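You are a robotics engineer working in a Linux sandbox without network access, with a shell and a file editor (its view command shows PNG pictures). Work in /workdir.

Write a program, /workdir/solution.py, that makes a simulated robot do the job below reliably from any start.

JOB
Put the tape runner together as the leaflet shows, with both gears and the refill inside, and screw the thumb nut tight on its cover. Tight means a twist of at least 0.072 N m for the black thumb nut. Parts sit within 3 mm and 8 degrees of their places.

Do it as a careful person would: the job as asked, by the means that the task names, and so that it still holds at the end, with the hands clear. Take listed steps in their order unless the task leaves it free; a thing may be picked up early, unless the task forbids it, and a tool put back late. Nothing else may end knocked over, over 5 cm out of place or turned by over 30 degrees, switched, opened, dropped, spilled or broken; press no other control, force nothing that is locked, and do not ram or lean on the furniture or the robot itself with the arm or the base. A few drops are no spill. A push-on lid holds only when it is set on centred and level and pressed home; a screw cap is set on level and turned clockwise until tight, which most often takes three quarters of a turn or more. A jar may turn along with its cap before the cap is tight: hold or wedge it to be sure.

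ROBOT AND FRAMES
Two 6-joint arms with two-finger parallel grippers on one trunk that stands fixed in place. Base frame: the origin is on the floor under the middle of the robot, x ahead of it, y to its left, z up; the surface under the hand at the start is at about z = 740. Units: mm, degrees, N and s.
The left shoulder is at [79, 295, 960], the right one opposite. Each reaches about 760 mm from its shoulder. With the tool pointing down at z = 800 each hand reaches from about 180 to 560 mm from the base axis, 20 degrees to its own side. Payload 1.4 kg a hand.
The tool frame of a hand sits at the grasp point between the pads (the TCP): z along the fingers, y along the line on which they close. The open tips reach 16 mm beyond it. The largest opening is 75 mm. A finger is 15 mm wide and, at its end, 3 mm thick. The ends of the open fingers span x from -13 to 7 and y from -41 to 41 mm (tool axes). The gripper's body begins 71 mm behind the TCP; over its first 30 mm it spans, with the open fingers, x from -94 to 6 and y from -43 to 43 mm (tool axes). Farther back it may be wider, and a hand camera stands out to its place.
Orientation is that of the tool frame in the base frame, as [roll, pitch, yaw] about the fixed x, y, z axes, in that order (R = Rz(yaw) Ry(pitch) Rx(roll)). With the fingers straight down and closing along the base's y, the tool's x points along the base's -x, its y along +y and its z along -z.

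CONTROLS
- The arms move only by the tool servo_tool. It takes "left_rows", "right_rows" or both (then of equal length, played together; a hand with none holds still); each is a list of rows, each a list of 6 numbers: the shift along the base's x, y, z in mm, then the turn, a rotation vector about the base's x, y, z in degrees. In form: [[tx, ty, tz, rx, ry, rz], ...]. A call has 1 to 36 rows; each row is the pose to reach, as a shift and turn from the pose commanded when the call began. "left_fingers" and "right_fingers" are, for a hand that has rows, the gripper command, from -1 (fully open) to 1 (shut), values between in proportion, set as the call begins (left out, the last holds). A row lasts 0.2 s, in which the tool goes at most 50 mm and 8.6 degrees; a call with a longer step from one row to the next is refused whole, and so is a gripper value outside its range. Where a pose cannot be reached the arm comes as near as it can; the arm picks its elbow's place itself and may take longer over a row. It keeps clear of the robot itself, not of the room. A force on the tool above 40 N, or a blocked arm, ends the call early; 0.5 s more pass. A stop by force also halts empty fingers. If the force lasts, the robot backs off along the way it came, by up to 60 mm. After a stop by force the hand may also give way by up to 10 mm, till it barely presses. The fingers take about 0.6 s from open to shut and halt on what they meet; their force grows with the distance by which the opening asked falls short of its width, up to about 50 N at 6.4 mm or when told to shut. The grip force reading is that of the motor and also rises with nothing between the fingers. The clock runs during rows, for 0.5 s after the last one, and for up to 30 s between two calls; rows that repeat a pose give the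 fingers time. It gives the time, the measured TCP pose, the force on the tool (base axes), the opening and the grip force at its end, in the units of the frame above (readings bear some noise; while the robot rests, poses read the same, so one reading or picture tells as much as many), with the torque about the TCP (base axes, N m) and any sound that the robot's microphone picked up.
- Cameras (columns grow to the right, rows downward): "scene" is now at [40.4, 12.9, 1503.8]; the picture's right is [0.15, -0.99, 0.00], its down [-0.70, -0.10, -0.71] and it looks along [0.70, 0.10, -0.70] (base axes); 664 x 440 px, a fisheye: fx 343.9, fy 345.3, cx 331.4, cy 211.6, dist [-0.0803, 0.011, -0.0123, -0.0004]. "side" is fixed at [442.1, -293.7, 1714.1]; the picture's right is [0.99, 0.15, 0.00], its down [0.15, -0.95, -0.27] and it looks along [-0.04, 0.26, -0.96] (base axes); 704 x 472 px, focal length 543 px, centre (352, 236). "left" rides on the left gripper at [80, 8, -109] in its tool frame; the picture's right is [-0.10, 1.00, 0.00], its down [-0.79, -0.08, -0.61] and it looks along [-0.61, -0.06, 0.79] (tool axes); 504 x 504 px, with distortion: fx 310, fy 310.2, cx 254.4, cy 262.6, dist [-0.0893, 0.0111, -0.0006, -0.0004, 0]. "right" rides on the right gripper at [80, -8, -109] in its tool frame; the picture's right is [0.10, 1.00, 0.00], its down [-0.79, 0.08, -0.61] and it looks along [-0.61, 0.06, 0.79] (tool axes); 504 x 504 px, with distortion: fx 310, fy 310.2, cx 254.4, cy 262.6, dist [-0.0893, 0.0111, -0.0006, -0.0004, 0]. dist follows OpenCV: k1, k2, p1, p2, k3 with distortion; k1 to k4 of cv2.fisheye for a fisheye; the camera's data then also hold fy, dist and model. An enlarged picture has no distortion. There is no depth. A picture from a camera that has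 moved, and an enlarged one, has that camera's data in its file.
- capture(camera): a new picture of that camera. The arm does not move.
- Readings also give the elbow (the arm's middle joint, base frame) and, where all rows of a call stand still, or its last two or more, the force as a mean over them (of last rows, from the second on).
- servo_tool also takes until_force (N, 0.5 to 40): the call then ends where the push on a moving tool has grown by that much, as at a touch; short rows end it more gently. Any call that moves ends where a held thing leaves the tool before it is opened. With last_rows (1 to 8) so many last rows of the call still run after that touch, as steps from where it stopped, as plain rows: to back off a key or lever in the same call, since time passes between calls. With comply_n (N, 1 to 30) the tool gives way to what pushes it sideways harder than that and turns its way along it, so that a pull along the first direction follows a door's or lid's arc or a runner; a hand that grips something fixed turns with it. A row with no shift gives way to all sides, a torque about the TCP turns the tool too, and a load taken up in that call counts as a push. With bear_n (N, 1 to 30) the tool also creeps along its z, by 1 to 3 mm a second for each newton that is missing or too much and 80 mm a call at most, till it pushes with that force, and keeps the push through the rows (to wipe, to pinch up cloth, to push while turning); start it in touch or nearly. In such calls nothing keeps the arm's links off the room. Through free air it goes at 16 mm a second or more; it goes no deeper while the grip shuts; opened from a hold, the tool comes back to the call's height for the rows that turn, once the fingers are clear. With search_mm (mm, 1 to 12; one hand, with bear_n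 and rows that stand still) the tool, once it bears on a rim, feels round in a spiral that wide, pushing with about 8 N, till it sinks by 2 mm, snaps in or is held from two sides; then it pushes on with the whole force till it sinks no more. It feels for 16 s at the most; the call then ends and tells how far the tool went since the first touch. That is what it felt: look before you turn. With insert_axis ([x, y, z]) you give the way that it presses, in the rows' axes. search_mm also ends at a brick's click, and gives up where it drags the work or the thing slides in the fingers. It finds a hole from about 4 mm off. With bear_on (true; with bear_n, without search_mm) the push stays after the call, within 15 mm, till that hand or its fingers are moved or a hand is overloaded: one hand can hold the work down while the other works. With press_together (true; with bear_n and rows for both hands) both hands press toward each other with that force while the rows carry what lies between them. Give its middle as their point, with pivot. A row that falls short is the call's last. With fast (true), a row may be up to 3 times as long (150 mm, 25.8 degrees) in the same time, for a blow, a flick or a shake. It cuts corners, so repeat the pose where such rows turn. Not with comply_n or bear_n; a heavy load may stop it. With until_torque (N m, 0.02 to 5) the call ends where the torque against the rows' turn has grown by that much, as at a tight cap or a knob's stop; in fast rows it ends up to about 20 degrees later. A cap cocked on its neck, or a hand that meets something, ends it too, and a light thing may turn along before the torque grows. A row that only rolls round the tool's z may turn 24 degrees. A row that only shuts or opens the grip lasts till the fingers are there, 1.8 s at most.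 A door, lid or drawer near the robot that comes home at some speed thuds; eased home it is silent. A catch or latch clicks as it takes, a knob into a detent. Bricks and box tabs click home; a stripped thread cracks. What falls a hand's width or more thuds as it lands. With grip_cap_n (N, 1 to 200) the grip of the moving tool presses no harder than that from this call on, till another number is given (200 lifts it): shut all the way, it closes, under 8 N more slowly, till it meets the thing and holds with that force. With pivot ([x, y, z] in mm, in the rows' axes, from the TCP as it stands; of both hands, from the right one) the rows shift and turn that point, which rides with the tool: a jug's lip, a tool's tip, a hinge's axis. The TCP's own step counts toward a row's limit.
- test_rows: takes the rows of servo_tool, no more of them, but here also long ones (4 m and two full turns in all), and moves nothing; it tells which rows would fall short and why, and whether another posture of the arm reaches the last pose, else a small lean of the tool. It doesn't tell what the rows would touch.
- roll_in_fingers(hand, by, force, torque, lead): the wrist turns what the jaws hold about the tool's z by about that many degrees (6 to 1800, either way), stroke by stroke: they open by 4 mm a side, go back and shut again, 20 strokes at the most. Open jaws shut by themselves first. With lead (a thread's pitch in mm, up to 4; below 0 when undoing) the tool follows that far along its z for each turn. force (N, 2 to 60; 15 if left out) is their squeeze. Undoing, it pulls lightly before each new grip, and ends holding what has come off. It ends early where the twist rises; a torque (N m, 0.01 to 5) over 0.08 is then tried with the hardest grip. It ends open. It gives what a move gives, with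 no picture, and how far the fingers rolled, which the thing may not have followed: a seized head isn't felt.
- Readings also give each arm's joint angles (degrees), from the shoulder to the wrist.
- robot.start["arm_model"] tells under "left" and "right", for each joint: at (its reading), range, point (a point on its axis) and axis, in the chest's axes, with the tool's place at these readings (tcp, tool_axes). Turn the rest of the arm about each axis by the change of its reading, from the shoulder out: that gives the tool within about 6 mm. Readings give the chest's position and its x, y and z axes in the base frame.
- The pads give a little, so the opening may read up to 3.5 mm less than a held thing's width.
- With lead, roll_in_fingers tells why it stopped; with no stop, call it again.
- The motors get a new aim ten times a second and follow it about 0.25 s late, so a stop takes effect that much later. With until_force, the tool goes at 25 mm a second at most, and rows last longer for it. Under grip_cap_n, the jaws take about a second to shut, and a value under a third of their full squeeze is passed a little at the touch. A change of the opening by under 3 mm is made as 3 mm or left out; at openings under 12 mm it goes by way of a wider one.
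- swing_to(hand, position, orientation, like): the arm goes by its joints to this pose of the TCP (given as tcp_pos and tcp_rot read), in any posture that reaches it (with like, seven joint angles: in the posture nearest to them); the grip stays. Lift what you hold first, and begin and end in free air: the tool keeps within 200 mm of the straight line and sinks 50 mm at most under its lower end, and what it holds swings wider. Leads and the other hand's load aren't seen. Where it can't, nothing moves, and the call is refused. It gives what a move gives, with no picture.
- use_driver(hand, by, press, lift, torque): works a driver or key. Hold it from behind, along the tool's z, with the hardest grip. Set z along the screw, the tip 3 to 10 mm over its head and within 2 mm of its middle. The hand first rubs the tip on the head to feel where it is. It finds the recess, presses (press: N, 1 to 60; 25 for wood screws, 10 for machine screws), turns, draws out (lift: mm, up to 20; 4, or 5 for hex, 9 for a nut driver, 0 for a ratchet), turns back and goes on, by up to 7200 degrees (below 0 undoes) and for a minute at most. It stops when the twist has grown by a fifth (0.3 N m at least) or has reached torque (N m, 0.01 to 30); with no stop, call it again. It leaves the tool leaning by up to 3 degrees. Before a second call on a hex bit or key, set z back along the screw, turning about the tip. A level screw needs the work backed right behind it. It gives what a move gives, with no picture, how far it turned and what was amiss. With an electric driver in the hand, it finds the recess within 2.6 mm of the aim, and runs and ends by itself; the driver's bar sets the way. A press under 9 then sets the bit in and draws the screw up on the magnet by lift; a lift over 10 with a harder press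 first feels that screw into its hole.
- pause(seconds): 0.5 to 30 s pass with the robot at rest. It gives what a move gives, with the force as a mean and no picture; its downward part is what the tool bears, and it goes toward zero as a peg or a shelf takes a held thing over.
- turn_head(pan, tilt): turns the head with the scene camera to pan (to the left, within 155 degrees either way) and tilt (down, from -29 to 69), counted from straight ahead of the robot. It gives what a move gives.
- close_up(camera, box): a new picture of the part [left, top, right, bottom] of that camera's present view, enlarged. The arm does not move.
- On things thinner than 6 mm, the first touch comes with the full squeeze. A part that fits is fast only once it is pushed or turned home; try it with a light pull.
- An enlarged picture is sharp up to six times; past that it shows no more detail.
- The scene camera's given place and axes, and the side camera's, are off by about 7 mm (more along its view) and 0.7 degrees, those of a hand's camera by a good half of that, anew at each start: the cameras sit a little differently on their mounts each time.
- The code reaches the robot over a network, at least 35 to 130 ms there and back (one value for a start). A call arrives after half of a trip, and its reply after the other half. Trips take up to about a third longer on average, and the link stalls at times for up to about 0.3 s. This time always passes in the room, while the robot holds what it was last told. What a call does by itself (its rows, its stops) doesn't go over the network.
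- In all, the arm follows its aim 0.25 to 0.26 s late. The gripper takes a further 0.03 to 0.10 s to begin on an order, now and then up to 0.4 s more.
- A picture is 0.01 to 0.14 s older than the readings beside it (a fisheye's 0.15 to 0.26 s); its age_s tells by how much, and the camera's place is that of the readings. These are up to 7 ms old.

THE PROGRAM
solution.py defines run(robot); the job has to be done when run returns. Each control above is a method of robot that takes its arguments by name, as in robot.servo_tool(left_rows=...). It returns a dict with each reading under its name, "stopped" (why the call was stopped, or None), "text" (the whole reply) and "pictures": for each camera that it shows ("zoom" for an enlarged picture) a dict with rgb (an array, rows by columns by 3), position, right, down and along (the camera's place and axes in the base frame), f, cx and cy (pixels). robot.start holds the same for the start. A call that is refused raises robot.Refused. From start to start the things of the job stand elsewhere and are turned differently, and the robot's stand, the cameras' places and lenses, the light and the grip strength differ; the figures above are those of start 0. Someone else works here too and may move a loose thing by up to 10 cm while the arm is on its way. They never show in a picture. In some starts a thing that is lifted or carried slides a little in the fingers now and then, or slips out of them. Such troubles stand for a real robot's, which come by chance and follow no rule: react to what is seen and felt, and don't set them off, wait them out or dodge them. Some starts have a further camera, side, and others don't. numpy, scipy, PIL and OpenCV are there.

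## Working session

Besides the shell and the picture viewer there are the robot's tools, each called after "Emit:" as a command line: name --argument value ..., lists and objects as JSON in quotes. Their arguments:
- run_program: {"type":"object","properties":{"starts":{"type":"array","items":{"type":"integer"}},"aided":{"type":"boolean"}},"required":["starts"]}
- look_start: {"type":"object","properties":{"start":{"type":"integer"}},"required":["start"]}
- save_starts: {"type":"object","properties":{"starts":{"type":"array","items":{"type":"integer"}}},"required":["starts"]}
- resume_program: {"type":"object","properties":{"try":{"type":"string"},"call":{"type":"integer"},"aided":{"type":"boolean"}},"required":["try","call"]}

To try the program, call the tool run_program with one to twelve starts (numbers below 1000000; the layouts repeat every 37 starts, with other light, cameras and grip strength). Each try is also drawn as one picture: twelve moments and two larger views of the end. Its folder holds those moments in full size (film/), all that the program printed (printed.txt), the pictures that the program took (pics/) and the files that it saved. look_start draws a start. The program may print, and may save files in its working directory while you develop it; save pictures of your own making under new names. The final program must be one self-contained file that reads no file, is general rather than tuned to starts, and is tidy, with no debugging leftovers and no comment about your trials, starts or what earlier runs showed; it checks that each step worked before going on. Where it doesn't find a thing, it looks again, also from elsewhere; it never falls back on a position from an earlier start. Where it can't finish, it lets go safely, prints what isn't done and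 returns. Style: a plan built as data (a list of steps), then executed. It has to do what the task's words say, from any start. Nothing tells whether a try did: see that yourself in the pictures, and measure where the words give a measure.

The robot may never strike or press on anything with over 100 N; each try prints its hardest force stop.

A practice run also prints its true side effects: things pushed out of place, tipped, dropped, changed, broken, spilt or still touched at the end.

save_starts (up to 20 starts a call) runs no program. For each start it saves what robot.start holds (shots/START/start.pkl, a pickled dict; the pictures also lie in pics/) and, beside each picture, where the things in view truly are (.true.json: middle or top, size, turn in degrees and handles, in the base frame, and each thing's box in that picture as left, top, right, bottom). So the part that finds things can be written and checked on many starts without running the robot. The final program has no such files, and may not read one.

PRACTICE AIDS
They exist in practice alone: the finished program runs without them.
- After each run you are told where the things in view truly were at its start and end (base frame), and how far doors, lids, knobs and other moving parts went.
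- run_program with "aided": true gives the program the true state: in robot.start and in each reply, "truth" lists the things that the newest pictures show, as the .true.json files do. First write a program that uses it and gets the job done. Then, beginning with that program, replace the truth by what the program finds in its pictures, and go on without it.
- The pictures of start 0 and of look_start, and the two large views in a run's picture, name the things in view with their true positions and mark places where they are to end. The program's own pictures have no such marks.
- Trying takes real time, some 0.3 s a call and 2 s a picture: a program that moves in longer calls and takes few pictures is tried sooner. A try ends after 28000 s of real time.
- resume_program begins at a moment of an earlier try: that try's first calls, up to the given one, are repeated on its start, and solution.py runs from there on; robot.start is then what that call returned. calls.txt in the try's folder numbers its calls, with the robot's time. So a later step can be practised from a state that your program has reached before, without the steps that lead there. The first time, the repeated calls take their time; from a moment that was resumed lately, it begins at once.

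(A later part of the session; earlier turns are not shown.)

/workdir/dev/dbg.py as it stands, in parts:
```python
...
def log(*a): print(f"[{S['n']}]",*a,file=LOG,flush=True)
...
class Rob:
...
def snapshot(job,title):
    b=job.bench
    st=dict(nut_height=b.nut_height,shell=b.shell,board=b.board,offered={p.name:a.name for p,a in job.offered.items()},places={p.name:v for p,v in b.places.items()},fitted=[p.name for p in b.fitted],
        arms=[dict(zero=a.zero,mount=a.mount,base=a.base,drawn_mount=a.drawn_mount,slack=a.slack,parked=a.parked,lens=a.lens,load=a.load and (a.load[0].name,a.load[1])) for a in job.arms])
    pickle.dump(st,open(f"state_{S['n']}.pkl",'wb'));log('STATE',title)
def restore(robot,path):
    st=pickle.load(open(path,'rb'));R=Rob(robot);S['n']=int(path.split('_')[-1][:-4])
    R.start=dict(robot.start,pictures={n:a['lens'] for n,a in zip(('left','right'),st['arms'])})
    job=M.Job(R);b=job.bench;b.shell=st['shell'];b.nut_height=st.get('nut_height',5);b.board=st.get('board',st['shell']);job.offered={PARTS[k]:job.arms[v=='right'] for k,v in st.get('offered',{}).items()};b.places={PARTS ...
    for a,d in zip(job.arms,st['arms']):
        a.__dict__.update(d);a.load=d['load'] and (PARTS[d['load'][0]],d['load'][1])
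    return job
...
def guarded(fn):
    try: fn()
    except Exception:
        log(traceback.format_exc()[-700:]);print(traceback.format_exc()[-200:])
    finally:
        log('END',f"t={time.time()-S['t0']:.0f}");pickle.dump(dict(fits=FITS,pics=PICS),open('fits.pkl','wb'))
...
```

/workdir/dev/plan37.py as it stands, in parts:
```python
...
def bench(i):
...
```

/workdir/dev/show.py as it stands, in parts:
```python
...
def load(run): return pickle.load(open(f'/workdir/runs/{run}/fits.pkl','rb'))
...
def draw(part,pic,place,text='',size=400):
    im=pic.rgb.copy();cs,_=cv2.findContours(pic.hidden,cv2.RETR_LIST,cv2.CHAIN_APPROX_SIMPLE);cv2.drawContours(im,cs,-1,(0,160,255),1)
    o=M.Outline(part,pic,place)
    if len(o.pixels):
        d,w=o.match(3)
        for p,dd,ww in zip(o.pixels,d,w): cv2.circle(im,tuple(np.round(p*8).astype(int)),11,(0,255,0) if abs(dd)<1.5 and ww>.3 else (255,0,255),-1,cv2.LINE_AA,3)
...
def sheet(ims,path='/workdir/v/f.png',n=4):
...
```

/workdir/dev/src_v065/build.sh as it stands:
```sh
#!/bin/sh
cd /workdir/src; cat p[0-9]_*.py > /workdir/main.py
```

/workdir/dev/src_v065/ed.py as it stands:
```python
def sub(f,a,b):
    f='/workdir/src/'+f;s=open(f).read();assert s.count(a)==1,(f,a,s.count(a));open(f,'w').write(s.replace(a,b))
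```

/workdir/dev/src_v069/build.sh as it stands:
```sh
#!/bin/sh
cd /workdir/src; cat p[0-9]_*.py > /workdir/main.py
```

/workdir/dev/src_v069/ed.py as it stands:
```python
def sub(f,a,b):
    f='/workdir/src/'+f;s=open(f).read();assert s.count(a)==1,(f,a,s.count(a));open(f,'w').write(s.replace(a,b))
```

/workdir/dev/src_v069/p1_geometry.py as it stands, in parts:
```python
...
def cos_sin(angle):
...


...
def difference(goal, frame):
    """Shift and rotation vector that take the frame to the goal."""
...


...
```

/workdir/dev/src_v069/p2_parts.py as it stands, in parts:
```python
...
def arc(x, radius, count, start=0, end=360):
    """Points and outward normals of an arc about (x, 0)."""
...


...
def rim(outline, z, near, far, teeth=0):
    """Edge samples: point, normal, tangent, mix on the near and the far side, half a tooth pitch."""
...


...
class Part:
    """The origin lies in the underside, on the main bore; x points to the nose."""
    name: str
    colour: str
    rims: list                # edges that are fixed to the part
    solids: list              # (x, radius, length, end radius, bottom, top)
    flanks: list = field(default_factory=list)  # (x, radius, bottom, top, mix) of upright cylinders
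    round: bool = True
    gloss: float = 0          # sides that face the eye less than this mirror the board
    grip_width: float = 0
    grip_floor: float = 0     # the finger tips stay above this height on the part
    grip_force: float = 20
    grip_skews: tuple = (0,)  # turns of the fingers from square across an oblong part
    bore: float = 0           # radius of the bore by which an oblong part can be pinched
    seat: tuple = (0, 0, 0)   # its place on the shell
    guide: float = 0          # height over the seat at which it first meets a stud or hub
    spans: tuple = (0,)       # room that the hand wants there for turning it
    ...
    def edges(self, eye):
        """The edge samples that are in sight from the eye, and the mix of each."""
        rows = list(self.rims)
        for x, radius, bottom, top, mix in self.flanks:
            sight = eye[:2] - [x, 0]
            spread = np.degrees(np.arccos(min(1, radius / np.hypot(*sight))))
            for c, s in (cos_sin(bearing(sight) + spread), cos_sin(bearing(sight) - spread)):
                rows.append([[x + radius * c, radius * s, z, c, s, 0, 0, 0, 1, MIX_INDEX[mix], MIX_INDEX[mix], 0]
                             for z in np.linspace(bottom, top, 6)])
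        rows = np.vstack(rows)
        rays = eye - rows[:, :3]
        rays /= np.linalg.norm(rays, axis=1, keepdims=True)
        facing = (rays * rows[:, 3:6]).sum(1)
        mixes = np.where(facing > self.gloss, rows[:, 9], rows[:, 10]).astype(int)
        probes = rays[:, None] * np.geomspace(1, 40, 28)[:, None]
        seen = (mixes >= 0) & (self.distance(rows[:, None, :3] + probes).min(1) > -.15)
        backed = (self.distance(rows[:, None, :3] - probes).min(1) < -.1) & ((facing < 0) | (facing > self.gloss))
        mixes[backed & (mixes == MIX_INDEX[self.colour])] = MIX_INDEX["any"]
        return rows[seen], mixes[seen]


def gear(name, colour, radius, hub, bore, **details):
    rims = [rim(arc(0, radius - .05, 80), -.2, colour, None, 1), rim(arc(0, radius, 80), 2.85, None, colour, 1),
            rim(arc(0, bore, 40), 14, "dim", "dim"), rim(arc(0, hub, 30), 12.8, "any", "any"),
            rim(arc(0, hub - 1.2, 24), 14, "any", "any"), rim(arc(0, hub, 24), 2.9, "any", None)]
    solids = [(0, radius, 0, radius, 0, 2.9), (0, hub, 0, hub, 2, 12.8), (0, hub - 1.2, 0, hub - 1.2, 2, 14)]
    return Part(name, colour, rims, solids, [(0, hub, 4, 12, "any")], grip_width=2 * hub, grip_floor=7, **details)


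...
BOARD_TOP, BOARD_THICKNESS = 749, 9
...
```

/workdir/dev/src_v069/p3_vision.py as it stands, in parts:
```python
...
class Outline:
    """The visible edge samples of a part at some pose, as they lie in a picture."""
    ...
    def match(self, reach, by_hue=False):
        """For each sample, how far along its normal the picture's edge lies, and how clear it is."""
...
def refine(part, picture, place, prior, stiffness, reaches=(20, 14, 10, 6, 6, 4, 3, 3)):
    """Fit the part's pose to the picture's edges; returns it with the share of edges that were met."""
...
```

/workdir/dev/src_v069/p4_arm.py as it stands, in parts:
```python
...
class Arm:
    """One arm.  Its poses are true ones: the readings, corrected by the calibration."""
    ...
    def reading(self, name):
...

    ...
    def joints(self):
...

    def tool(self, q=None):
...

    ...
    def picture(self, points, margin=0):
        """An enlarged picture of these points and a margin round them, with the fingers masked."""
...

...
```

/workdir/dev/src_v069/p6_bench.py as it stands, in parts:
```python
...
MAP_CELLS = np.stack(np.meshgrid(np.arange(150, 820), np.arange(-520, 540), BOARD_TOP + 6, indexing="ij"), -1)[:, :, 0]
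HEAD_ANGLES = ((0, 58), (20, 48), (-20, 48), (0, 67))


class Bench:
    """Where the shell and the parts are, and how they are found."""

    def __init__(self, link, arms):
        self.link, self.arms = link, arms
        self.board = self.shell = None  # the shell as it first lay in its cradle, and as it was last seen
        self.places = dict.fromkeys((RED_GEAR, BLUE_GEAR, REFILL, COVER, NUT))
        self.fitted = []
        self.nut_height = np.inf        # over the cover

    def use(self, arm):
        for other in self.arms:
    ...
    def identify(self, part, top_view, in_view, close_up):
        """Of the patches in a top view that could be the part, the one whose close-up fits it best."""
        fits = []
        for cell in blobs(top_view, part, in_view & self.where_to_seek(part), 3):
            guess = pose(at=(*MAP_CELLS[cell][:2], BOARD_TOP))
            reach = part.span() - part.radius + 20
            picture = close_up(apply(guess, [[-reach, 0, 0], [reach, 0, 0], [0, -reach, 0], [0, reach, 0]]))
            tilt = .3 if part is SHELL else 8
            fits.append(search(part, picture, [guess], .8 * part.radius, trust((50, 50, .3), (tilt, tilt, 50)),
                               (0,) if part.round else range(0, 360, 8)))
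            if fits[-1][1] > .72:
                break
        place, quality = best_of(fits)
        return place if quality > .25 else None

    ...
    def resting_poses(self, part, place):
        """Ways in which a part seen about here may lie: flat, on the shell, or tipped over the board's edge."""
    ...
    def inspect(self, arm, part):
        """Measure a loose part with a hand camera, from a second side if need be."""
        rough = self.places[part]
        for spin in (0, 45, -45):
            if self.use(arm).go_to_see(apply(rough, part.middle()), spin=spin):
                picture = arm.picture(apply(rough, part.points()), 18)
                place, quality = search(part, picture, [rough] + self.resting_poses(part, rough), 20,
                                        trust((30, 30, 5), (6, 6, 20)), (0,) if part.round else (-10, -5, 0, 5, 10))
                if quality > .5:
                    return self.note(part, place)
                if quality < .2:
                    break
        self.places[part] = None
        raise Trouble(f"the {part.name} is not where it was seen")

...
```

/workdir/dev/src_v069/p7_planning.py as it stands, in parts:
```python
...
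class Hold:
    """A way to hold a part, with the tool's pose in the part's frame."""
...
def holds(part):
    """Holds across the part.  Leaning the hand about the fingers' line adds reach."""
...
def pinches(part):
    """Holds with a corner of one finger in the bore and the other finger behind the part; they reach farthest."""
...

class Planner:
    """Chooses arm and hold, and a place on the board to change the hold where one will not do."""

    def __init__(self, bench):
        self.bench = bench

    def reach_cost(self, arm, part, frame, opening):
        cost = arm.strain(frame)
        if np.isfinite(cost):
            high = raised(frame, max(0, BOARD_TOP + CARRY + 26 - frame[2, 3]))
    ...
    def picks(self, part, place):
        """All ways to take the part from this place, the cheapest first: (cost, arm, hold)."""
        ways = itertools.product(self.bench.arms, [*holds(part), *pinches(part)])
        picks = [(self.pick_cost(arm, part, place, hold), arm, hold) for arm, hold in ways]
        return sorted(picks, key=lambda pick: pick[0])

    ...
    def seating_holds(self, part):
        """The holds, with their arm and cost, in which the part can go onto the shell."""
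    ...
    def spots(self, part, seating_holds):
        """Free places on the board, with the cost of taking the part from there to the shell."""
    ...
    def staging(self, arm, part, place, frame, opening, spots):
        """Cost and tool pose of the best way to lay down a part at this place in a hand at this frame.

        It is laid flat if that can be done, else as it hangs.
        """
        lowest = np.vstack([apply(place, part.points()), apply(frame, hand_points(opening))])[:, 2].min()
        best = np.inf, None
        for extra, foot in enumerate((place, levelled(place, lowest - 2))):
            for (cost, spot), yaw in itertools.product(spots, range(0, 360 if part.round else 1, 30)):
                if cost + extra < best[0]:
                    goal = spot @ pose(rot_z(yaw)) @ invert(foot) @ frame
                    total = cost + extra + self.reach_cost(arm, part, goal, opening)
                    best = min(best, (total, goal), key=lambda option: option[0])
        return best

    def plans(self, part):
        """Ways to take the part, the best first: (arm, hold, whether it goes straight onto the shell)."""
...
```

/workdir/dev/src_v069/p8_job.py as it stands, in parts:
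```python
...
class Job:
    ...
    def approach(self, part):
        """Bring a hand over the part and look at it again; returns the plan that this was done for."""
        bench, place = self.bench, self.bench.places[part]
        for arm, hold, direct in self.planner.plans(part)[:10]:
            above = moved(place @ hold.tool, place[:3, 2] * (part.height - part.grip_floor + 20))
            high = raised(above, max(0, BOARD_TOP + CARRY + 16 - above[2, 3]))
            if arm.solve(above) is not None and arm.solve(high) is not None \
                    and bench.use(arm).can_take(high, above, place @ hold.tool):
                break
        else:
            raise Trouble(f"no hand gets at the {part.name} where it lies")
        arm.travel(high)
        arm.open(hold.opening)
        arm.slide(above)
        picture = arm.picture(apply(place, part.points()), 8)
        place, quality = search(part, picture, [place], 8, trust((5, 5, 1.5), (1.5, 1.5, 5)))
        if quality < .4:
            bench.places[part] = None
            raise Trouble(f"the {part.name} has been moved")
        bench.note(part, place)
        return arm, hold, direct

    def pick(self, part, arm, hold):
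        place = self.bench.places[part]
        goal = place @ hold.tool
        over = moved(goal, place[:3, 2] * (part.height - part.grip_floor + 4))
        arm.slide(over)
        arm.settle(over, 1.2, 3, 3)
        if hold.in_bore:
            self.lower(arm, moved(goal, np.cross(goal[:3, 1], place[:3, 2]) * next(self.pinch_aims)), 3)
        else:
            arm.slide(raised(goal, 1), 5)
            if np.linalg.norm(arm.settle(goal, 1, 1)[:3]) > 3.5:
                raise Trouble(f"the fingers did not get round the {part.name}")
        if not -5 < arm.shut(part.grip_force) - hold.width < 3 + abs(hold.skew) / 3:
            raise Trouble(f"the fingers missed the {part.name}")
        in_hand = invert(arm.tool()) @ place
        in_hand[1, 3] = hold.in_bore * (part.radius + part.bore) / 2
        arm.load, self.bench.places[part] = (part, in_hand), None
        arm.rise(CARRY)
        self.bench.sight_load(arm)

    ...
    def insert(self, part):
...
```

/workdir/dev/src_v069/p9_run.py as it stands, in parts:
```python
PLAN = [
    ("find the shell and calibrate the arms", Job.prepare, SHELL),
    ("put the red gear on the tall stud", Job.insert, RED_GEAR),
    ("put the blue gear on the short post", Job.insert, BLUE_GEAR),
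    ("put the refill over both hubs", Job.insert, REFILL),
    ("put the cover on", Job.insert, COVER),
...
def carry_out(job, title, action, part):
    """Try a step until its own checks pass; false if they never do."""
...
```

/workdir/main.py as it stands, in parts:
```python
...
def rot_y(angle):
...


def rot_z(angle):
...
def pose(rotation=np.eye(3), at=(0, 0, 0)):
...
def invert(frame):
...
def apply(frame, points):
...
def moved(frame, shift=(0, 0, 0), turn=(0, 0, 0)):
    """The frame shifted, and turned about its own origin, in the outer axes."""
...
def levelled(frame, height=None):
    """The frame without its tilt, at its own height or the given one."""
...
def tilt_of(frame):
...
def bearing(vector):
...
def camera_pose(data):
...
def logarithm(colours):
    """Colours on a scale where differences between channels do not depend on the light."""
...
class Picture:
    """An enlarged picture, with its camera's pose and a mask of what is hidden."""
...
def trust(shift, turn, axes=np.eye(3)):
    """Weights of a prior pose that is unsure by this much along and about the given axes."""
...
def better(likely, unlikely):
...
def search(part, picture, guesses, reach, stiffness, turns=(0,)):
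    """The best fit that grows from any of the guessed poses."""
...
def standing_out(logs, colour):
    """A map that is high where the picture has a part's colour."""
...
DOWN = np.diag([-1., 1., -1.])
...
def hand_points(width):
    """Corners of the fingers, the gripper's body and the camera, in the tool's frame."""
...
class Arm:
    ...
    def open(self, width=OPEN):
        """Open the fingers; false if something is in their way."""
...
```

```bash
cd /workdir/src; python3 - <<'E'
from ed import sub
sub('p2_parts.py','''    round: bool = True
''','''    underside: list = field(default_factory=list)  # a gear's edges as seen from below
    round: bool = True
''')
sub('p2_parts.py','''        rows = list(self.rims)
''','''        rows = list(self.underside if self.underside and eye[2] < 1 else self.rims)
''')
sub('p2_parts.py','''    return Part(name, colour, rims, solids, [(0, hub, 4, 12, "any")], grip_width=2 * hub, grip_floor=7, **details)
''','''    underside = [rim(arc(0, radius, 80), 2.9, colour, None, 1), rim(arc(0, radius, 80), 0, None, colour, 1),
                 rim(arc(0, bore, 40), 0, "dim", "dim")]
    return Part(name, colour, rims, solids, [(0, hub, 4, 12, "any")], underside, grip_width=2 * hub, grip_floor=7,
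                **details)
''')
sub('p6_bench.py','''HEAD_ANGLES = ((0, 58), (20, 48), (-20, 48), (0, 67))

''','''HEAD_ANGLES = ((0, 58), (20, 48), (-20, 48), (0, 67))
STEEP = 45        # a gear that is tilted by more than this has toppled


def or_toppled(fit, part, picture, near):
    """A part's fit; but if that is a poor one, and a gear fits better on its edge or upside down, then that."""
    if fit[1] > .7 or not part.underside:
        return fit
    middle = pose(at=(0, 0, 1.5))
    tilts = [(180, 0)] + [tilt for angle in (55, 115, 145) for tilt in arc(0, angle, 8)[:, :2]]
    guesses = [moved(pose(at=(*near[:2, 3], BOARD_TOP + 14)), turn=(*tilt, 0)) @ invert(middle) for tilt in tilts]
    return better(fit, search(part, picture, guesses, 20, trust((30, 30, 8), 25)))

''')
sub('p6_bench.py','''            fits.append(search(part, picture, [guess], .8 * part.radius, trust((50, 50, .3), (tilt, tilt, 50)),
                               (0,) if part.round else range(0, 360, 8)))
''','''            fit = search(part, picture, [guess], .8 * part.radius, trust((50, 50, .3), (tilt, tilt, 50)),
                         (0,) if part.round else range(0, 360, 8))
            fits.append(fit if fit[1] > .4 else or_toppled(fit, part, picture, guess))
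''')
sub('p6_bench.py','''                place, quality = search(part, picture, [rough] + self.resting_poses(part, rough), 20,
                                        trust((30, 30, 5), (6, 6, 20)), (0,) if part.round else (-10, -5, 0, 5, 10))
''','''                fit = search(part, picture, [rough] + self.resting_poses(part, rough), 20,
                             trust((30, 30, 5), (6, 6, 20)), (0,) if part.round else (-10, -5, 0, 5, 10))
                place, quality = or_toppled(fit, part, picture, rough)
''')
sub('p7_planning.py','''class Planner:
''','''def rim_holds(part):
    """Holds across a toppled gear's teeth; the nearer the hand is to the gear's plane, the farther it can turn it."""
    for yaw, lean, side in itertools.product(range(0, 360, 15), range(80, 171, 10), (1, -1)):
        rotation = rot_z(yaw) @ rot_y(-side * lean) @ DOWN
        yield Hold(pose(rotation, [0, 0, 1.5] - rotation @ [0, 0, 11]), side * lean, 0, 2 * part.radius + 13,
                   2 * part.radius, lean / 12)


def way_out(place):
    """The direction from which the fingers come to a part."""
    return place[:3, 2] if tilt_of(place) < STEEP else np.array([0, 0, 1])


def footings(part, place, frame, opening):
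    """Planes, with their cost, on which a held part can be let go: flat if that can be done, else as it hangs.

    A gear that is held by its teeth is set on its edge, as far right side up as may be, to fall over from there.
    """
    points = apply(place, part.points())
    if part.underside and tilt_of(invert(place) @ frame @ pose(DOWN)) > 62:
        for tip, side in itertools.product((30, 40, 48, 55, 62, 80, 95, 110), (1, -1)):
            foot = moved(place, turn=frame[:3, 1] * side * tip)
            yield tip / 12 + 10 * (tip > 62), foot @ pose(at=(0, 0, apply(invert(foot), points)[:, 2].min() - 2))
    else:
        yield 0, place
        yield 1, levelled(place, np.vstack([points, apply(frame, hand_points(opening))])[:, 2].min() - 2)


class Planner:
''')
sub('p7_planning.py','''        ways = itertools.product(self.bench.arms, [*holds(part), *pinches(part)])
''','''        has_toppled = part.underside and tilt_of(place) > STEEP
        ways = itertools.product(self.bench.arms, [*holds(part), *(rim_holds if has_toppled else pinches)(part)])
''')
sub('p7_planning.py','''        """Cost and tool pose of the best way to lay down a part at this place in a hand at this frame.

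        It is laid flat if that can be done, else as it hangs.
        """
        lowest = np.vstack([apply(place, part.points()), apply(frame, hand_points(opening))])[:, 2].min()
        best = np.inf, None
        for extra, foot in enumerate((place, levelled(place, lowest - 2))):
''','''        """Cost and tool pose of the best way to lay down a part at this place in a hand at this frame."""
        best = np.inf, None
        for extra, foot in footings(part, place, frame, opening):
''')
sub('p8_job.py','moved(place @ hold.tool, place[:3, 2] * (part.height','moved(place @ hold.tool, way_out(place) * (part.height')
sub('p8_job.py','over = moved(goal, place[:3, 2] * (part.height','over = moved(goal, way_out(place) * (part.height')
E
sh build.sh; cd ..; awk 'length>120 {print FNR": "$0}' main.py
cat > dev/t_top.py <<'E'
import sys,json,time;sys.path.insert(0,'/workdir');sys.path.insert(0,'/workdir/dev')
import numpy as np,cv2,main as M
from show import draw,sheet
np.set_printoptions(precision=1,suppress=True)
ims=[]
for n in (139,146,150,154):
    b=f'runs/082_start428/pics/{n:03d}_zoom';d=json.load(open(b+'.json'));rgb=cv2.imread(b+'.png')[...,::-1].copy()
    d['rgb']=rgb;pic=M.Picture(d,M.camera_pose(d));pic.rgb=rgb
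    r=M.standing_out(M.logarithm(pic.plain),'red');ys,xs=np.nonzero(r>60)
    ray=pic.camera[:3,:3]@np.r_[(np.array([xs.mean(),ys.mean()])-pic.centre)/pic.f,1]
    at=pic.camera[:3,3]+ray*(763-pic.camera[2,3])/ray[2]
    near=M.pose(at=(at[0]+3,at[1]+4,749));t=time.time()
    fit=M.search(M.RED_GEAR,pic,[near],20,M.trust((30,30,5),(6,6,20)))
    P,q=M.or_toppled(fit,M.RED_GEAR,pic,near)
    print(n,f'{fit[1]:.2f} -> {q:.2f}',P[:3,3],'tilt',round(M.tilt_of(P)),'az',round(M.bearing(P[:,2])),f'{time.time()-t:.1f}s')
    ims.append(draw(M.RED_GEAR,pic,P,f'{n} {q:.2f}'))
sheet(ims)
E
python3 dev/t_top.py
```

```text
139 0.25 -> 0.95 [478.5 151.1 763.9] tilt 131 az -95 1.2s
146 0.13 -> 0.87 [469.8 146.3 765.9] tilt 133 az -102 2.0s
150 0.16 -> 0.52 [475.2 142.6 766.3] tilt 133 az -101 2.0s
154 0.18 -> 0.41 [478.1 150.7 768.3] tilt 136 az -102 1.9s
```

View /workdir/v/f.png

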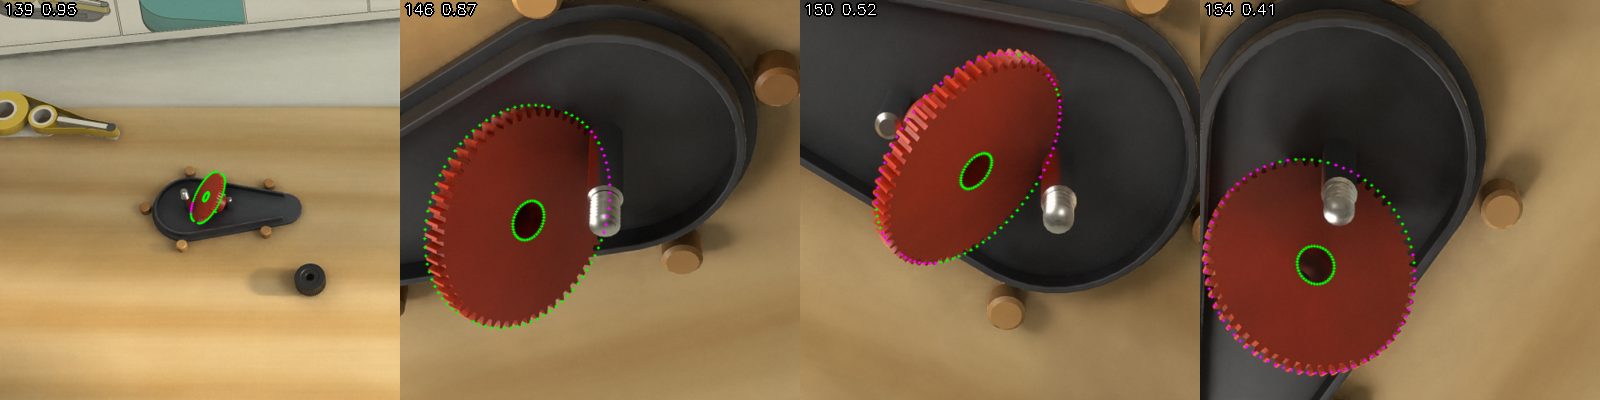

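```bash
cd /workdir; cat >> dev/t_top.py <<'E'
E
python3 - <<'E'
import re
s=open('/workdir/dev/t_top.py').read()
s=s.replace("    ims.append(","""    for it in range(2):
        o=M.Outline(M.RED_GEAR,pic,P);off,cl=o.match(5);rr=np.hypot(*o.points[:,:2].T)
        for name,m in (('near',(rr>10)&(o.points[:,2]>2)),('far',(rr>10)&(o.points[:,2]<2)),('bore',rr<10)):
            print('    ',name,m.sum(),np.percentile(off[m],[10,50,90]),cl[m].mean().round(2),end='')
        P,q=M.refine(M.RED_GEAR,pic,P,P,M.trust((30,30,8),25),(10,6,6,4,3,3));print(' again',round(q,2),P[:3,3],round(M.tilt_of(P)))
    ims.append(""").replace("f'{n} {q:.2f}')","f'{n} {q:.2f}',600)").replace("sheet(ims)","sheet(ims[2:])")
exec(s)
E
```

```text
139 0.25 -> 0.95 [478.5 151.1 763.9] tilt 131 az -95 1.2s
     near 40 [-0.8 -0.3  0. ] 0.98     far 40 [-1.4 -0.5 -0.1] 0.91     bore 44 [-0.5 -0.2  0.1] 0.99 again 0.95 [478.6 151.2 763.8] 131
     near 40 [-0.9 -0.3 -0. ] 0.98     far 40 [-1.3 -0.5 -0.1] 0.91     bore 44 [-0.5 -0.2  0.1] 0.99 again 0.95 [478.7 151.2 763.6] 131
146 0.13 -> 0.87 [469.8 146.3 765.9] tilt 133 az -102 2.0s
     near 36 [-0.1  0.1  0.5] 1.0     far 44 [-2.3 -0.1  2.1] 0.69     bore 40 [-0.5 -0.2  0.4] 1.0 again 0.87 [469.8 146.3 766. ] 133
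     near 36 [-0.2  0.1  0.5] 1.0     far 44 [-3.  -0.3  0.1] 0.71     bore 40 [-0.5 -0.2  0.4] 1.0 again 0.87 [469.7 146.3 766. ] 133
150 0.16 -> 0.52 [475.2 142.6 766.3] tilt 133 az -101 1.9s
     near 37 [-4.5  3.7  5.3] 0.61     far 43 [-5.1  0.3  3.7] 0.77     bore 40 [0.  0.3 1.2] 0.98 again 0.43 [475.  142.5 767.1] 133
     near 36 [-1.6  4.4  5.1] 0.76     far 44 [-1.4  1.6  4.5] 0.84     bore 40 [0.1 0.4 0.9] 0.98 again 0.91 [473.3 142.  772.5] 132
154 0.18 -> 0.41 [478.1 150.7 768.3] tilt 136 az -102 1.8s
     near 32 [3.2 3.8 4.3] 1.0     far 48 [-0.3  2.   3.5] 0.89     bore 40 [0.1 0.4 0.7] 0.95 again 0.95 [478.  152.2 771.7] 133
     near 29 [0.5 0.7 1. ] 1.0     far 48 [-0.   0.3  0.7] 0.9     bore 40 [-0.2  0.   0.3] 0.96 again 0.95 [477.9 152.5 772.2] 133
```

View /workdir/v/f.png

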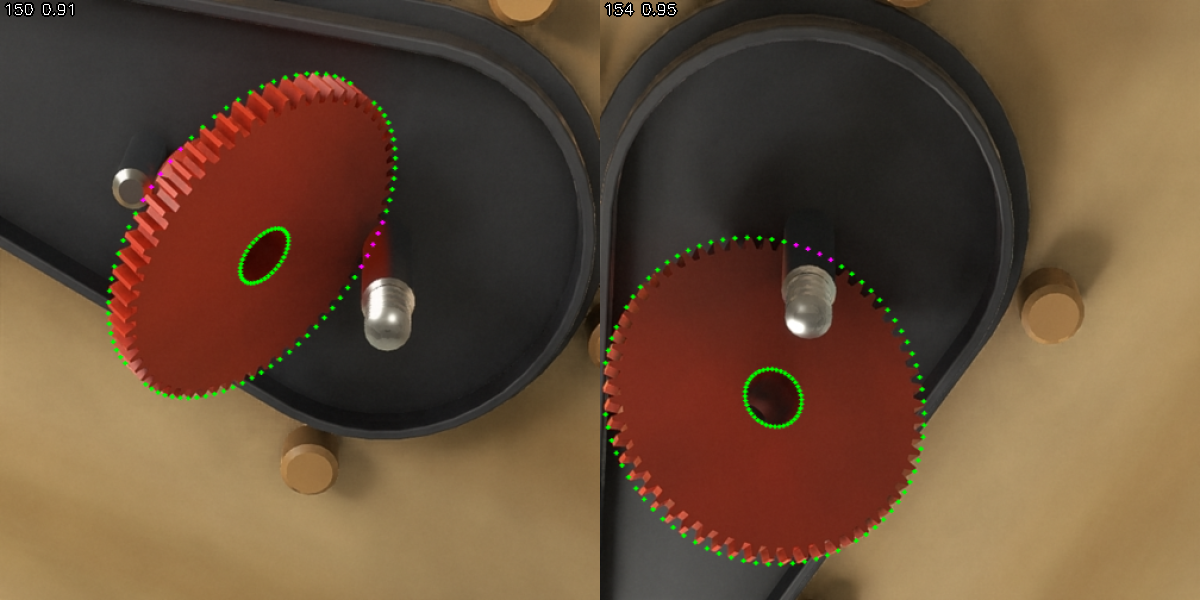

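```bash
cd /workdir/src; python3 - <<'E'
from ed import sub
sub('p6_bench.py','''    return better(fit, search(part, picture, guesses, 20, trust((30, 30, 8), 25)))
''','''    rough = search(part, picture, guesses, 20, trust(30, 25))[0]
    guesses = [moved(rough, picture.camera[:3, 2] * depth) for depth in (-8, -4, 0, 4, 8)]
    return better(fit, search(part, picture, guesses, 4, trust(10, 10)))
''')
E
sh build.sh; cd ..; python3 dev/t_top.py
cat > dev/t_plan.py <<'E'
import sys,time,pickle;sys.path.insert(0,'/workdir');sys.path.insert(0,'/workdir/dev')
import numpy as np,main as M
np.set_printoptions(precision=0,suppress=True)
class R:
    start=pickle.load(open('/workdir/shots/0/start.pkl','rb'));Refused=Exception
def job(x,y):
    j=M.Job(R);b=j.bench;b.board=b.shell=M.pose(M.rot_z(-90),(x,y,749));return j
if __name__=='__main__':
  for x,y in ((480,154),(530,104),(530,4),(380,104),(430,-46)):
    j=job(x,y);b=j.bench
    for part,tilt,z in ((M.RED_GEAR,135,765),(M.BLUE_GEAR,125,761)):
        out=[];t=time.time()
        for az,tl in [(a,tilt) for a in range(0,360,45)]+[(0,180)]:
            c,s=M.cos_sin(az)
            b.places[part]=M.moved(M.pose(at=(x-10,y-70*np.sign(y),z)),turn=np.array([-s,c,0])*tl)
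            pl=j.planner.plans(part)
            if not pl: out.append('--');continue
            arm,hold,direct=pl[0];P=b.places[part]
            cost,goal=j.planner.staging(arm,part,P,P@hold.tool,hold.opening,j.planner.spots(part,j.planner.seating_holds(part)))
            out.append(f"{arm.name[0]}{hold.lean}>{M.tilt_of(goal@M.invert(hold.tool)):.0f}")
        b.places[part]=None
        print(x,y,part.name[:4],' '.join(o.ljust(9) for o in out),f'{(time.time()-t)/9:.1f}s')
E
python3 dev/t_plan.py
```

```text
139 0.25 -> 0.95 [479.6 151.5 762.2] tilt 131 az -95 1.4s
146 0.13 -> 0.87 [469.7 146.3 766. ] tilt 133 az -102 2.1s
150 0.16 -> 0.91 [473.3 142.  772.8] tilt 132 az -102 2.0s
154 0.18 -> 0.95 [477.9 152.5 772.2] tilt 133 az -102 1.9s
480 154 red  l140>95   l100>48   l-90>40   r-90>40   l-90>40   l-90>40   r-90>40   r-90>40   l-130>80  3.5s
480 154 blue l130>80   l110>62   l-130>80  r120>80   l-100>55  l80>30    r-80>40   r120>80   l-140>95  2.9s
530 104 red  l150>95   l-100>48  l-90>40   l-90>40   l-90>40   l-90>40   r-90>40   r-110>62  l-130>80  3.7s
530 104 blue --        l120>80   r160>110  r120>80   l-100>55  l80>30    r-80>40   r130>80   l-140>95  2.6s
530 4 red  r140>95   r150>95   l-90>40   l-90>40   r-90>40   r-90>40   r-90>40   r110>55   l-130>80  3.9s
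530 4 blue r130>80   r130>80   r120>80   r-130>80  r-100>55  r-80>40   r-80>40   r120>80   r-140>95  2.8s
380 104 red  r120>80   l-90>40   l-90>40   r-90>40   l-90>40   l-90>40   r-90>40   r-90>40   l-130>80  3.6s
380 104 blue r120>80   l90>40    r120>80   r120>80   l-100>55  l80>30    r-80>40   l120>80   l-140>95  3.4s
430 -46 red  l120>80   l-90>40   l-90>40   r-90>40   l-90>40   l-90>40   r-90>40   r-90>40   l-130>80  3.3s
430 -46 blue l120>80   l100>48   l-80>40   r-80>40   r-80>40   l80>30    r-80>40   r-90>48   l-140>95  4.2s
```

```bash
cd /workdir; cat > solution.py <<'E'
import sys; sys.path.insert(0,'/workdir/dev')
from dbg import *
def run(robot):
    def go():
        R=Rob(robot);job=M.Job(R)
        M.carry_out(job,*M.PLAN[0])
        M.ATTEMPTS=1
        if not M.carry_out(job,*M.PLAN[1]):
            snapshot(job,'after slip');M.ATTEMPTS=4
            M.carry_out(job,*M.PLAN[1])
        M.carry_out(job,*M.STAND_DOWN)
    guarded(go)
E
```

```text
(no output)
```

Emit:
run_program --starts '[428]' --aided true

```text
start 428: the program ran to its end; ended at 169 s after 144 calls; force stops 0; side effects: none; picture: runs/083_start428/film.png
truly, at the start (base frame, mm): large red gear middle [428.0, 226.0, 756.0], turned 106.0 degrees; small blue gear middle [440.0, -97.0, 756.0], turned 148.0 degrees; tape refill middle [558.0, 268.0, 754.0], turned -101.0 degrees; teal runner cover middle [552.0, -96.0, 758.0], turned -44.0 degrees; black thumb nut middle [419.0, 62.0, 754.0], turned -169.0 degrees; runner parts board middle [445.0, 130.0, 747.0], turned -90.0 degrees; grey runner shell middle [480.0, 126.0, 762.0], turned -90.0 degrees; red foam heart middle [587.0, -439.0, 754.0], turned -90.0 degrees; foam sticker f middle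 [590.0, -373.0, 754.0], turned -90.0 degrees; foam sticker o middle [590.0, -505.0, 754.0], turned -90.0 degrees; foam sticker c middle [668.0, -439.0, 754.0], turned -90.0 degrees; foam sticker p middle [668.0, -373.0, 754.0], turned -90.0 degrees; foam sticker n middle [668.0, -505.0, 754.0], turned -90.0 degrees
truly, at the end (base frame, mm): large red gear middle [480.0, 154.0, 758.0], turned 22.0 degrees; small blue gear middle [440.0, -97.0, 756.0], turned 148.0 degrees; tape refill middle [558.0, 268.0, 754.0], turned -101.0 degrees; teal runner cover middle [552.0, -96.0, 758.0], turned -44.0 degrees; black thumb nut middle [419.0, 62.0, 754.0], turned -169.0 degrees; red foam heart middle [587.0, -439.0, 754.0], turned -90.0 degrees; foam sticker o middle [590.0, -505.0, 754.0], turned -90.0 degrees; foam sticker f middle [590.0, -373.0, 754.0], turned -90.0 degrees; runner parts board middle [445.0, 130.0, 747.0], turned -90.0 degrees
```

```bash
cd /workdir; grep -vE "nudge|cal |calibrate" runs/083_start428/dbg.txt | sed -n '/STATE find/,$p' | cut -c1-165 | head -90
```

```text
(no output)
```

```bash
cd /workdir; ls runs/083_start428/ ; tail -3 runs/083_start428/dbg.txt; S=$(ls runs/083_start428/state_*.pkl | sort -t_ -k3 -n | head -1); echo $S; cat > solution.py <<E
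import sys; sys.path.insert(0,'/workdir/dev')
from dbg import *
def run(robot):
    def go():
        job=restore(robot,'/workdir/$S')
        for a in job.arms: a.parked=True
        job.bench.places[M.RED_GEAR]=None
        M.ATTEMPTS=4
        M.carry_out(job,*M.PLAN[1])
        M.carry_out(job,*M.STAND_DOWN)
    guarded(go)
E
```

```text
calls.txt
dbg.txt
film
film.png
fits.pkl
pics
printed.txt
solution.py
state_142.pkl
state_79.pkl
[142]   SEATED red gear True
[142] STATE put the red gear on the tall stud
[144] END t=155
runs/083_start428/state_79.pkl
```

Emit:
resume_program --try "082_start428" --call 115 --aided true

```text
start 428: the program ran to its end; ended at 290 s after 100 calls; force stops 0; side effects: none; picture: runs/084_start428/film.png
truly, at the start (base frame, mm): large red gear middle [428.0, 226.0, 756.0], turned 106.0 degrees; small blue gear middle [440.0, -97.0, 756.0], turned 148.0 degrees; tape refill middle [558.0, 268.0, 754.0], turned -101.0 degrees; teal runner cover middle [552.0, -96.0, 758.0], turned -44.0 degrees; black thumb nut middle [419.0, 62.0, 754.0], turned -169.0 degrees; runner parts board middle [445.0, 130.0, 747.0], turned -90.0 degrees; grey runner shell middle [480.0, 126.0, 762.0], turned -90.0 degrees; red foam heart middle [587.0, -439.0, 754.0], turned -90.0 degrees; foam sticker f middle [590.0, -373.0, 754.0], turned -90.0 degrees; foam sticker o middle [590.0, -505.0, 754.0], turned -90.0 degrees; foam sticker c middle [668.0, -439.0, 754.0], turned -90.0 degrees; foam sticker p middle [668.0, -373.0, 754.0], turned -90.0 degrees; foam sticker n middle [668.0, -505.0, 754.0], turned -90.0 degrees
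truly, at the end (base frame, mm): large red gear middle [481.0, 155.0, 758.0], turned 72.0 degrees; small blue gear middle [440.0, -97.0, 756.0], turned 148.0 degrees; tape refill middle [558.0, 268.0, 754.0], turned -101.0 degrees; teal runner cover middle [552.0, -96.0, 758.0], turned -44.0 degrees; black thumb nut middle [419.0, 62.0, 754.0], turned -169.0 degrees; red foam heart middle [587.0, -439.0, 754.0], turned -90.0 degrees; foam sticker o middle [590.0, -505.0, 754.0], turned -90.0 degrees; foam sticker f middle [590.0, -373.0, 754.0], turned -90.0 degrees; runner parts board middle [445.0, 130.0, 747.0], turned -90.0 degrees
```

```bash
cd /workdir; grep -vE "nudge|identify [^r]|identify ref" runs/084_start428/dbg.txt | cut -c1-165 | head -70
```

```text
[79] insert ['red gear'] t=83
[79] fetch ['red gear'] t=83
[79] locate ['red gear'] t=83
[84]   identify red gear q=0.26 [491.9 158.3 749. ] yaw -0.3 tilt 0.3 | true mid-est [-11.9 -24.3   6. ] yaw -15.0 tilt 131
[84]   or_toppled red gear q=0.95 [480.7 151.8 760.4] yaw -33.7 tilt 131.0 | true mid-est [ -0.2 -12.6   6.2] yaw -15.0 tilt 131
[84]   or_toppled red gear q=0.95 [478.1 151.  764.6] yaw -33.6 tilt 130.4 | true mid-est [  2.4 -11.7   2. ] yaw -15.0 tilt 131
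[88] SURVEY ((0, 58),) []
[88]   plans 12 [('right', 60, -90, 0, 0, False), ('right', 45, -90, 0, 0, False)]
[92]   inspect red gear q=0.68 [476.9 151.3 765.5] yaw -33.9 tilt 131.1 | true mid-est [  3.5 -12.1   1.1] yaw -15.0 tilt 131
[92]   or_toppled red gear q=0.34 [475.1 154.7 766.7] yaw -34.5 tilt 141.1 | true mid-est [  5.2 -16.4   0.8] yaw -15.0 tilt 131
[92]   or_toppled red gear q=0.38 [475.4 158.2 763.6] yaw -34.1 tilt 140.8 | true mid-est [  4.7 -19.8   3.8] yaw -15.0 tilt 131
[92] approach ['red gear'] t=104
[92]   plans 12 [('right', 60, -90, 0, 0, False), ('right', 45, -90, 0, 0, False)]
[97]   approach red gear q=0.63 [476.8 150.8 766.2] yaw -33.9 tilt 131.2 | true mid-est [  3.7 -11.6   0.4] yaw -15.0 tilt 131
[97] pick ['red gear', 'right'] t=113
[101]   settle [-1.5  0.3 -0.7 -0.1 -0.2  0. ]
[105]   settle [-0.6 -0.8  0.6 -0.1  0.3 -0. ]
[105] HOLD r85/42
[106]   shut 34.8
[109]   sight_load red gear q=0.08 [473.6 152.9 805.8] yaw -34.0 tilt 131.2 | true mid-est [  2.8 -13.7  -1.2] yaw -22.0 tilt 139
[109]   sight_load red gear q=0.81 [473.1 150.3 805. ] yaw -31.2 tilt 138.8 | true mid-est [  3.2 -11.7   0.2] yaw -22.0 tilt 139
[109]   in hand [-0.5  0.1  8.4] up [56.8  0.7] x -52.2
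[109] lay_down ['right'] t=129
[116]   settle [  0.4  -0.7 -16.1   0.5   0.7  -0.3]
[116] let_go ['right'] t=153
[120] locate ['red gear'] t=165
[120]   plans 20 [('right', -90, 30, 0, 0, False), ('right', -75, 30, 0, 0, False)]
[124]   inspect red gear q=0.93 [387.3  -3.5 748.8] yaw 82.6 tilt 0.1 | true mid-est [  4.7 -10.6   0.2] yaw 80.0 tilt 0
[124] approach ['red gear'] t=171
[124]   plans 94 [('left', 135, 0, 0, 0, True), ('left', -30, 0, 0, 0, True)]
[127]   TEST left hand would fall short: row 16, 17, 18 (row 16: joint 6 at its end (1 is at the shoulder); short by 9.0 mm and 135.0 degrees; another posture of the
[131]   open 28.060000000000002 30.0
[133]   approach red gear q=0.89 [386.6  -5.3 749.9] yaw 82.6 tilt 0.6 | true mid-est [ 5.3 -8.8 -0.9] yaw 80.0 tilt 0
[133] pick ['red gear', 'left'] t=181
[135]   settle [ 0.4 -0.4 -0.6  0.3  0.2 -0. ]
[142]   settle [ 1.3 -0.9  2.6 -0.  -0.  -0.2]
[142] HOLD l53/0
[143]   shut 12.3
[145]   sight_load red gear q=0.76 [385.6  -4.3 786. ] yaw 82.7 tilt 0.8 | true mid-est [ 4.3 -7.7  0. ] yaw 76.0 tilt 0
[145]   in hand [ 2.  -0.1 23.1] up [-0.8 -0.2] x 28.5
[145] line_up ['left'] t=190
[147]   sight_shell shell q=0.85 [474.9 165.5 748.5] yaw -90.8 tilt 0.2 | true mid-est [  6.4 -11.5   0. ] yaw -91.0 tilt 0
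[150]   sight_load red gear q=0.47 [473.8 165.9 782.1] yaw 79.2 tilt 2.7 | true mid-est [  4.4 -10.6  -2.1] yaw 72.0 tilt 1
[150]   sight_load red gear q=0.63 [473.5 165.5 781.4] yaw 73.1 tilt 0.3 | true mid-est [  4.5 -10.5  -1.4] yaw 72.0 tilt 1
[150]   in hand [ 3.1  0.  24.2] up [ 1.9 -0.1] x 28.3
[151]   sight_shell shell q=0.89 [477.  165.4 749.1] yaw -90.7 tilt 0.1 | true mid-est [  4.3 -11.6  -0.6] yaw -91.0 tilt 0
[151] lower ['left'] t=200
[153]   settle [-0.1  0.4  0.3 -0.2  0.1  0.3]
[169]   lower -> True
[169] let_go ['left'] t=230
[176]   sight_shell shell q=0.82 [474.7 167.  748.6] yaw -90.6 tilt 0.1 | true mid-est [  5.6 -12.1  -0.1] yaw -91.0 tilt 0
[177]   is_seated red gear q=0.76 [475.4 166.9 750.5] yaw -90.6 tilt 0.4 | true mid-est [  5.6 -11.9   0.5] yaw 72.0 tilt 0
[177]   is_seated red gear q=0.77 [475.5 166.9 750.3] yaw 79.0 tilt 0.4 | true mid-est [  5.5 -11.9   0.7] yaw 72.0 tilt 0
[177]   SEATED red gear True
[177] STATE put the red gear on the tall stud
[179] END t=240
```

```bash
cd /workdir; ls runs/084_start428/film; sed -n 145,160p runs/084_start428/calls.txt | tr '\n' ';'; python3 - <<'E'
import cv2,glob,numpy as np
fs=sorted(glob.glob('runs/084_start428/film/*.png'))
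t=[]
for f in fs[6:10]:
    im=cv2.imread(f);cv2.putText(im,f.split('/')[-1],(5,22),0,.7,(0,255,0),2);t.append(im)
cv2.imwrite('v/f.png',np.vstack([np.hstack(t[:2]),np.hstack(t[2:])]))
E
```

```text
00_0s.png
01_17s.png
02_44s.png
03_66s.png
04_83s.png
05_101s.png
06_127s.png
07_147s.png
08_170s.png
09_203s.png
10_254s.png
11_290s.png
145 187.7 s close_up;146 192.6 s servo_tool;147 194.8 s servo_tool;148 197.1 s servo_tool;149 197.9 s servo_tool;150 198.9 s servo_tool;151 199.8 s servo_tool;152 200.6 s servo_tool;153 201.6 s servo_tool;154 203.4 s servo_tool;155 205.3 s servo_tool;156 206.9 s servo_tool;157 207.6 s test_rows;158 211.8 s servo_tool;159 215.6 s servo_tool;160 215.7 s close_up;
```

View /workdir/v/f.png

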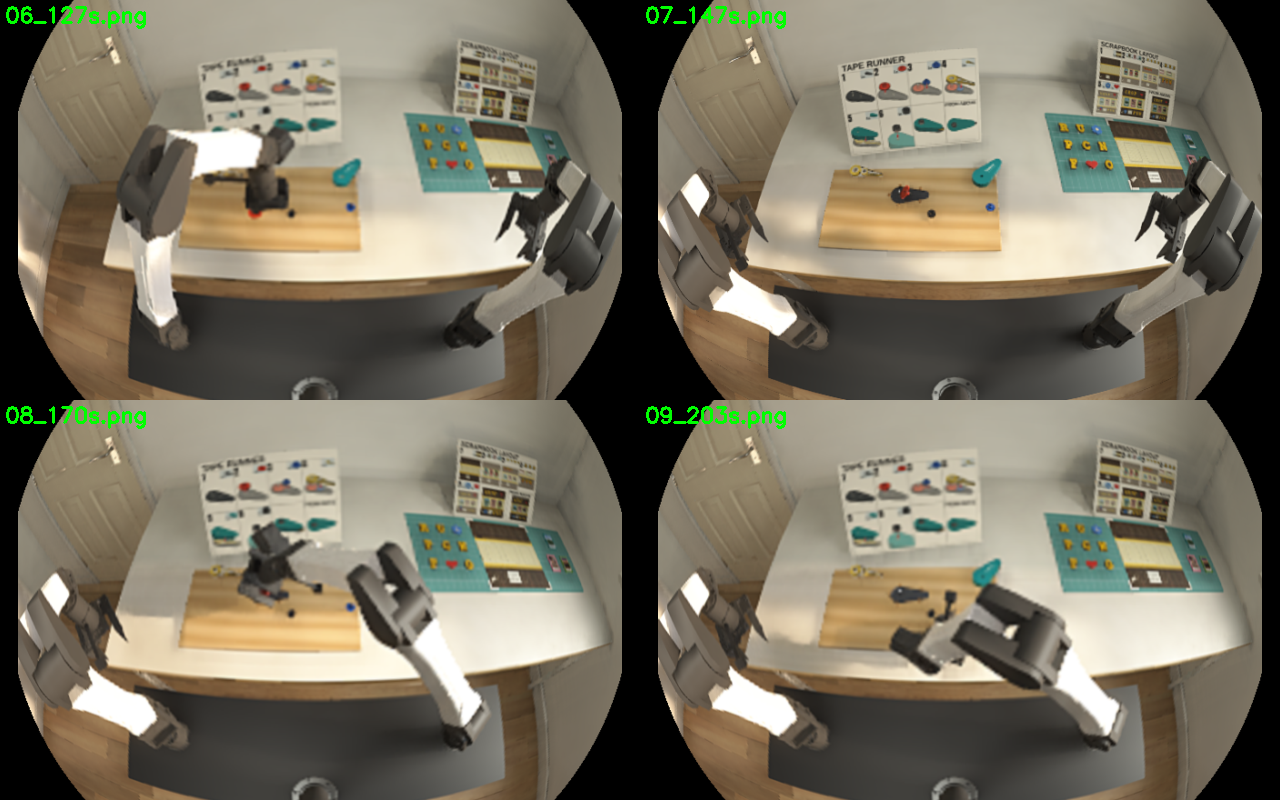

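```bash
cd /workdir/src; python3 - <<'E'
from ed import sub
sub('p7_planning.py','''                   2 * part.radius, lean / 12)''','''                   2 * part.radius - 2, lean / 12)''')
E
sh build.sh; cd ..; cat >> dev/dbg.py <<'E'
def trace_lay():
    _ld=M.Job.lay_down;_se=M.Arm.settle
    def settle(arm,goal,*a,**k):
        if inspect.stack()[1].function=='lay_down':
            pts=M.apply(goal,M.hand_points(arm.reading('width')));i=pts[:,2].argmin()
            log('  LAY lean',round(M.tilt_of(goal@M.pose(M.DOWN))),'tip',round(M.tilt_of(goal@arm.load[1])),'lowest',M.hand_points(arm.reading('width'))[i],pts[i],'q',arm.joints(),'gap',M.difference(goal,arm.tool())[:3],'F',arm.reading('ft_force'))
            r=_se(arm,goal,*a,**k);log('  LAID F',arm.reading('ft_force'),arm.reading('moment'),arm.link.readings['text'][:0]);return r
        return _se(arm,goal,*a,**k)
    M.Arm.settle=settle
E
sed -i 's/^def run(robot):/trace_lay()\ndef run(robot):/; s/M.carry_out(job,\*M.PLAN\[1\])/job.locate(M.RED_GEAR);a,h,_=job.approach(M.RED_GEAR);job.pick(M.RED_GEAR,a,h);log("F",a.reading("ft_force"));job.lay_down(a);log("F",a.reading("ft_force"))/' solution.py
```

```text
(no output)
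```

Emit:
resume_program --try "082_start428" --call 115 --aided true

```text
start 428: the program ran to its end; ended at 216 s after 39 calls; force stops 0; side effects: none; picture: runs/085_start428/film.png
truly, at the start (base frame, mm): large red gear middle [428.0, 226.0, 756.0], turned 106.0 degrees; small blue gear middle [440.0, -97.0, 756.0], turned 148.0 degrees; tape refill middle [558.0, 268.0, 754.0], turned -101.0 degrees; teal runner cover middle [552.0, -96.0, 758.0], turned -44.0 degrees; black thumb nut middle [419.0, 62.0, 754.0], turned -169.0 degrees; runner parts board middle [445.0, 130.0, 747.0], turned -90.0 degrees; grey runner shell middle [480.0, 126.0, 762.0], turned -90.0 degrees; red foam heart middle [587.0, -439.0, 754.0], turned -90.0 degrees; foam sticker f middle [590.0, -373.0, 754.0], turned -90.0 degrees; foam sticker o middle [590.0, -505.0, 754.0], turned -90.0 degrees; foam sticker c middle [668.0, -439.0, 754.0], turned -90.0 degrees; foam sticker p middle [668.0, -373.0, 754.0], turned -90.0 degrees; foam sticker n middle [668.0, -505.0, 754.0], turned -90.0 degrees
truly, at the end (base frame, mm): large red gear middle [348.0, -57.0, 756.0], turned 59.0 degrees; small blue gear middle [440.0, -97.0, 756.0], turned 148.0 degrees; tape refill middle [558.0, 268.0, 754.0], turned -101.0 degrees; teal runner cover middle [552.0, -96.0, 758.0], turned -44.0 degrees; black thumb nut middle [419.0, 62.0, 754.0], turned -169.0 degrees; red foam heart middle [587.0, -439.0, 754.0], turned -90.0 degrees; foam sticker o middle [590.0, -505.0, 754.0], turned -90.0 degrees; foam sticker f middle [590.0, -373.0, 754.0], turned -90.0 degrees; runner parts board middle [445.0, 130.0, 747.0], turned -90.0 degrees
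```

```bash
cd /workdir; grep -E "LAY|LAID|settle| F |TEST|STOP|shut" runs/085_start428/dbg.txt | cut -c1-260
```

```text
[99]   settle [ 0.8 -0.4 -1.6 -0.4 -0.2 -0.2]
[100]   settle [-0.1 -0.2 -0.  -0.1 -0.2 -0.1]
[101]   shut 35.4
[104] F [ 0.   0.  -0.4]
[107]   LAY lean 50 tip 62 lowest [-94. -43. -71.] [299.9  58.8 742.1] q [ 62.7  58.3  87.6  57.6 134.9 -57.7] gap [  1.   -0.9 -16.1] F [-2.1 -2.6  5.3]
[111]   settle [ -0.1  -1.2 -15.6   0.6   0.4  -0.4]
[111]   LAID F [-5.7  0.3 13.7] [1.5 0.9 0.7] 
[115] F [ 0.   2.  -1.3]
```

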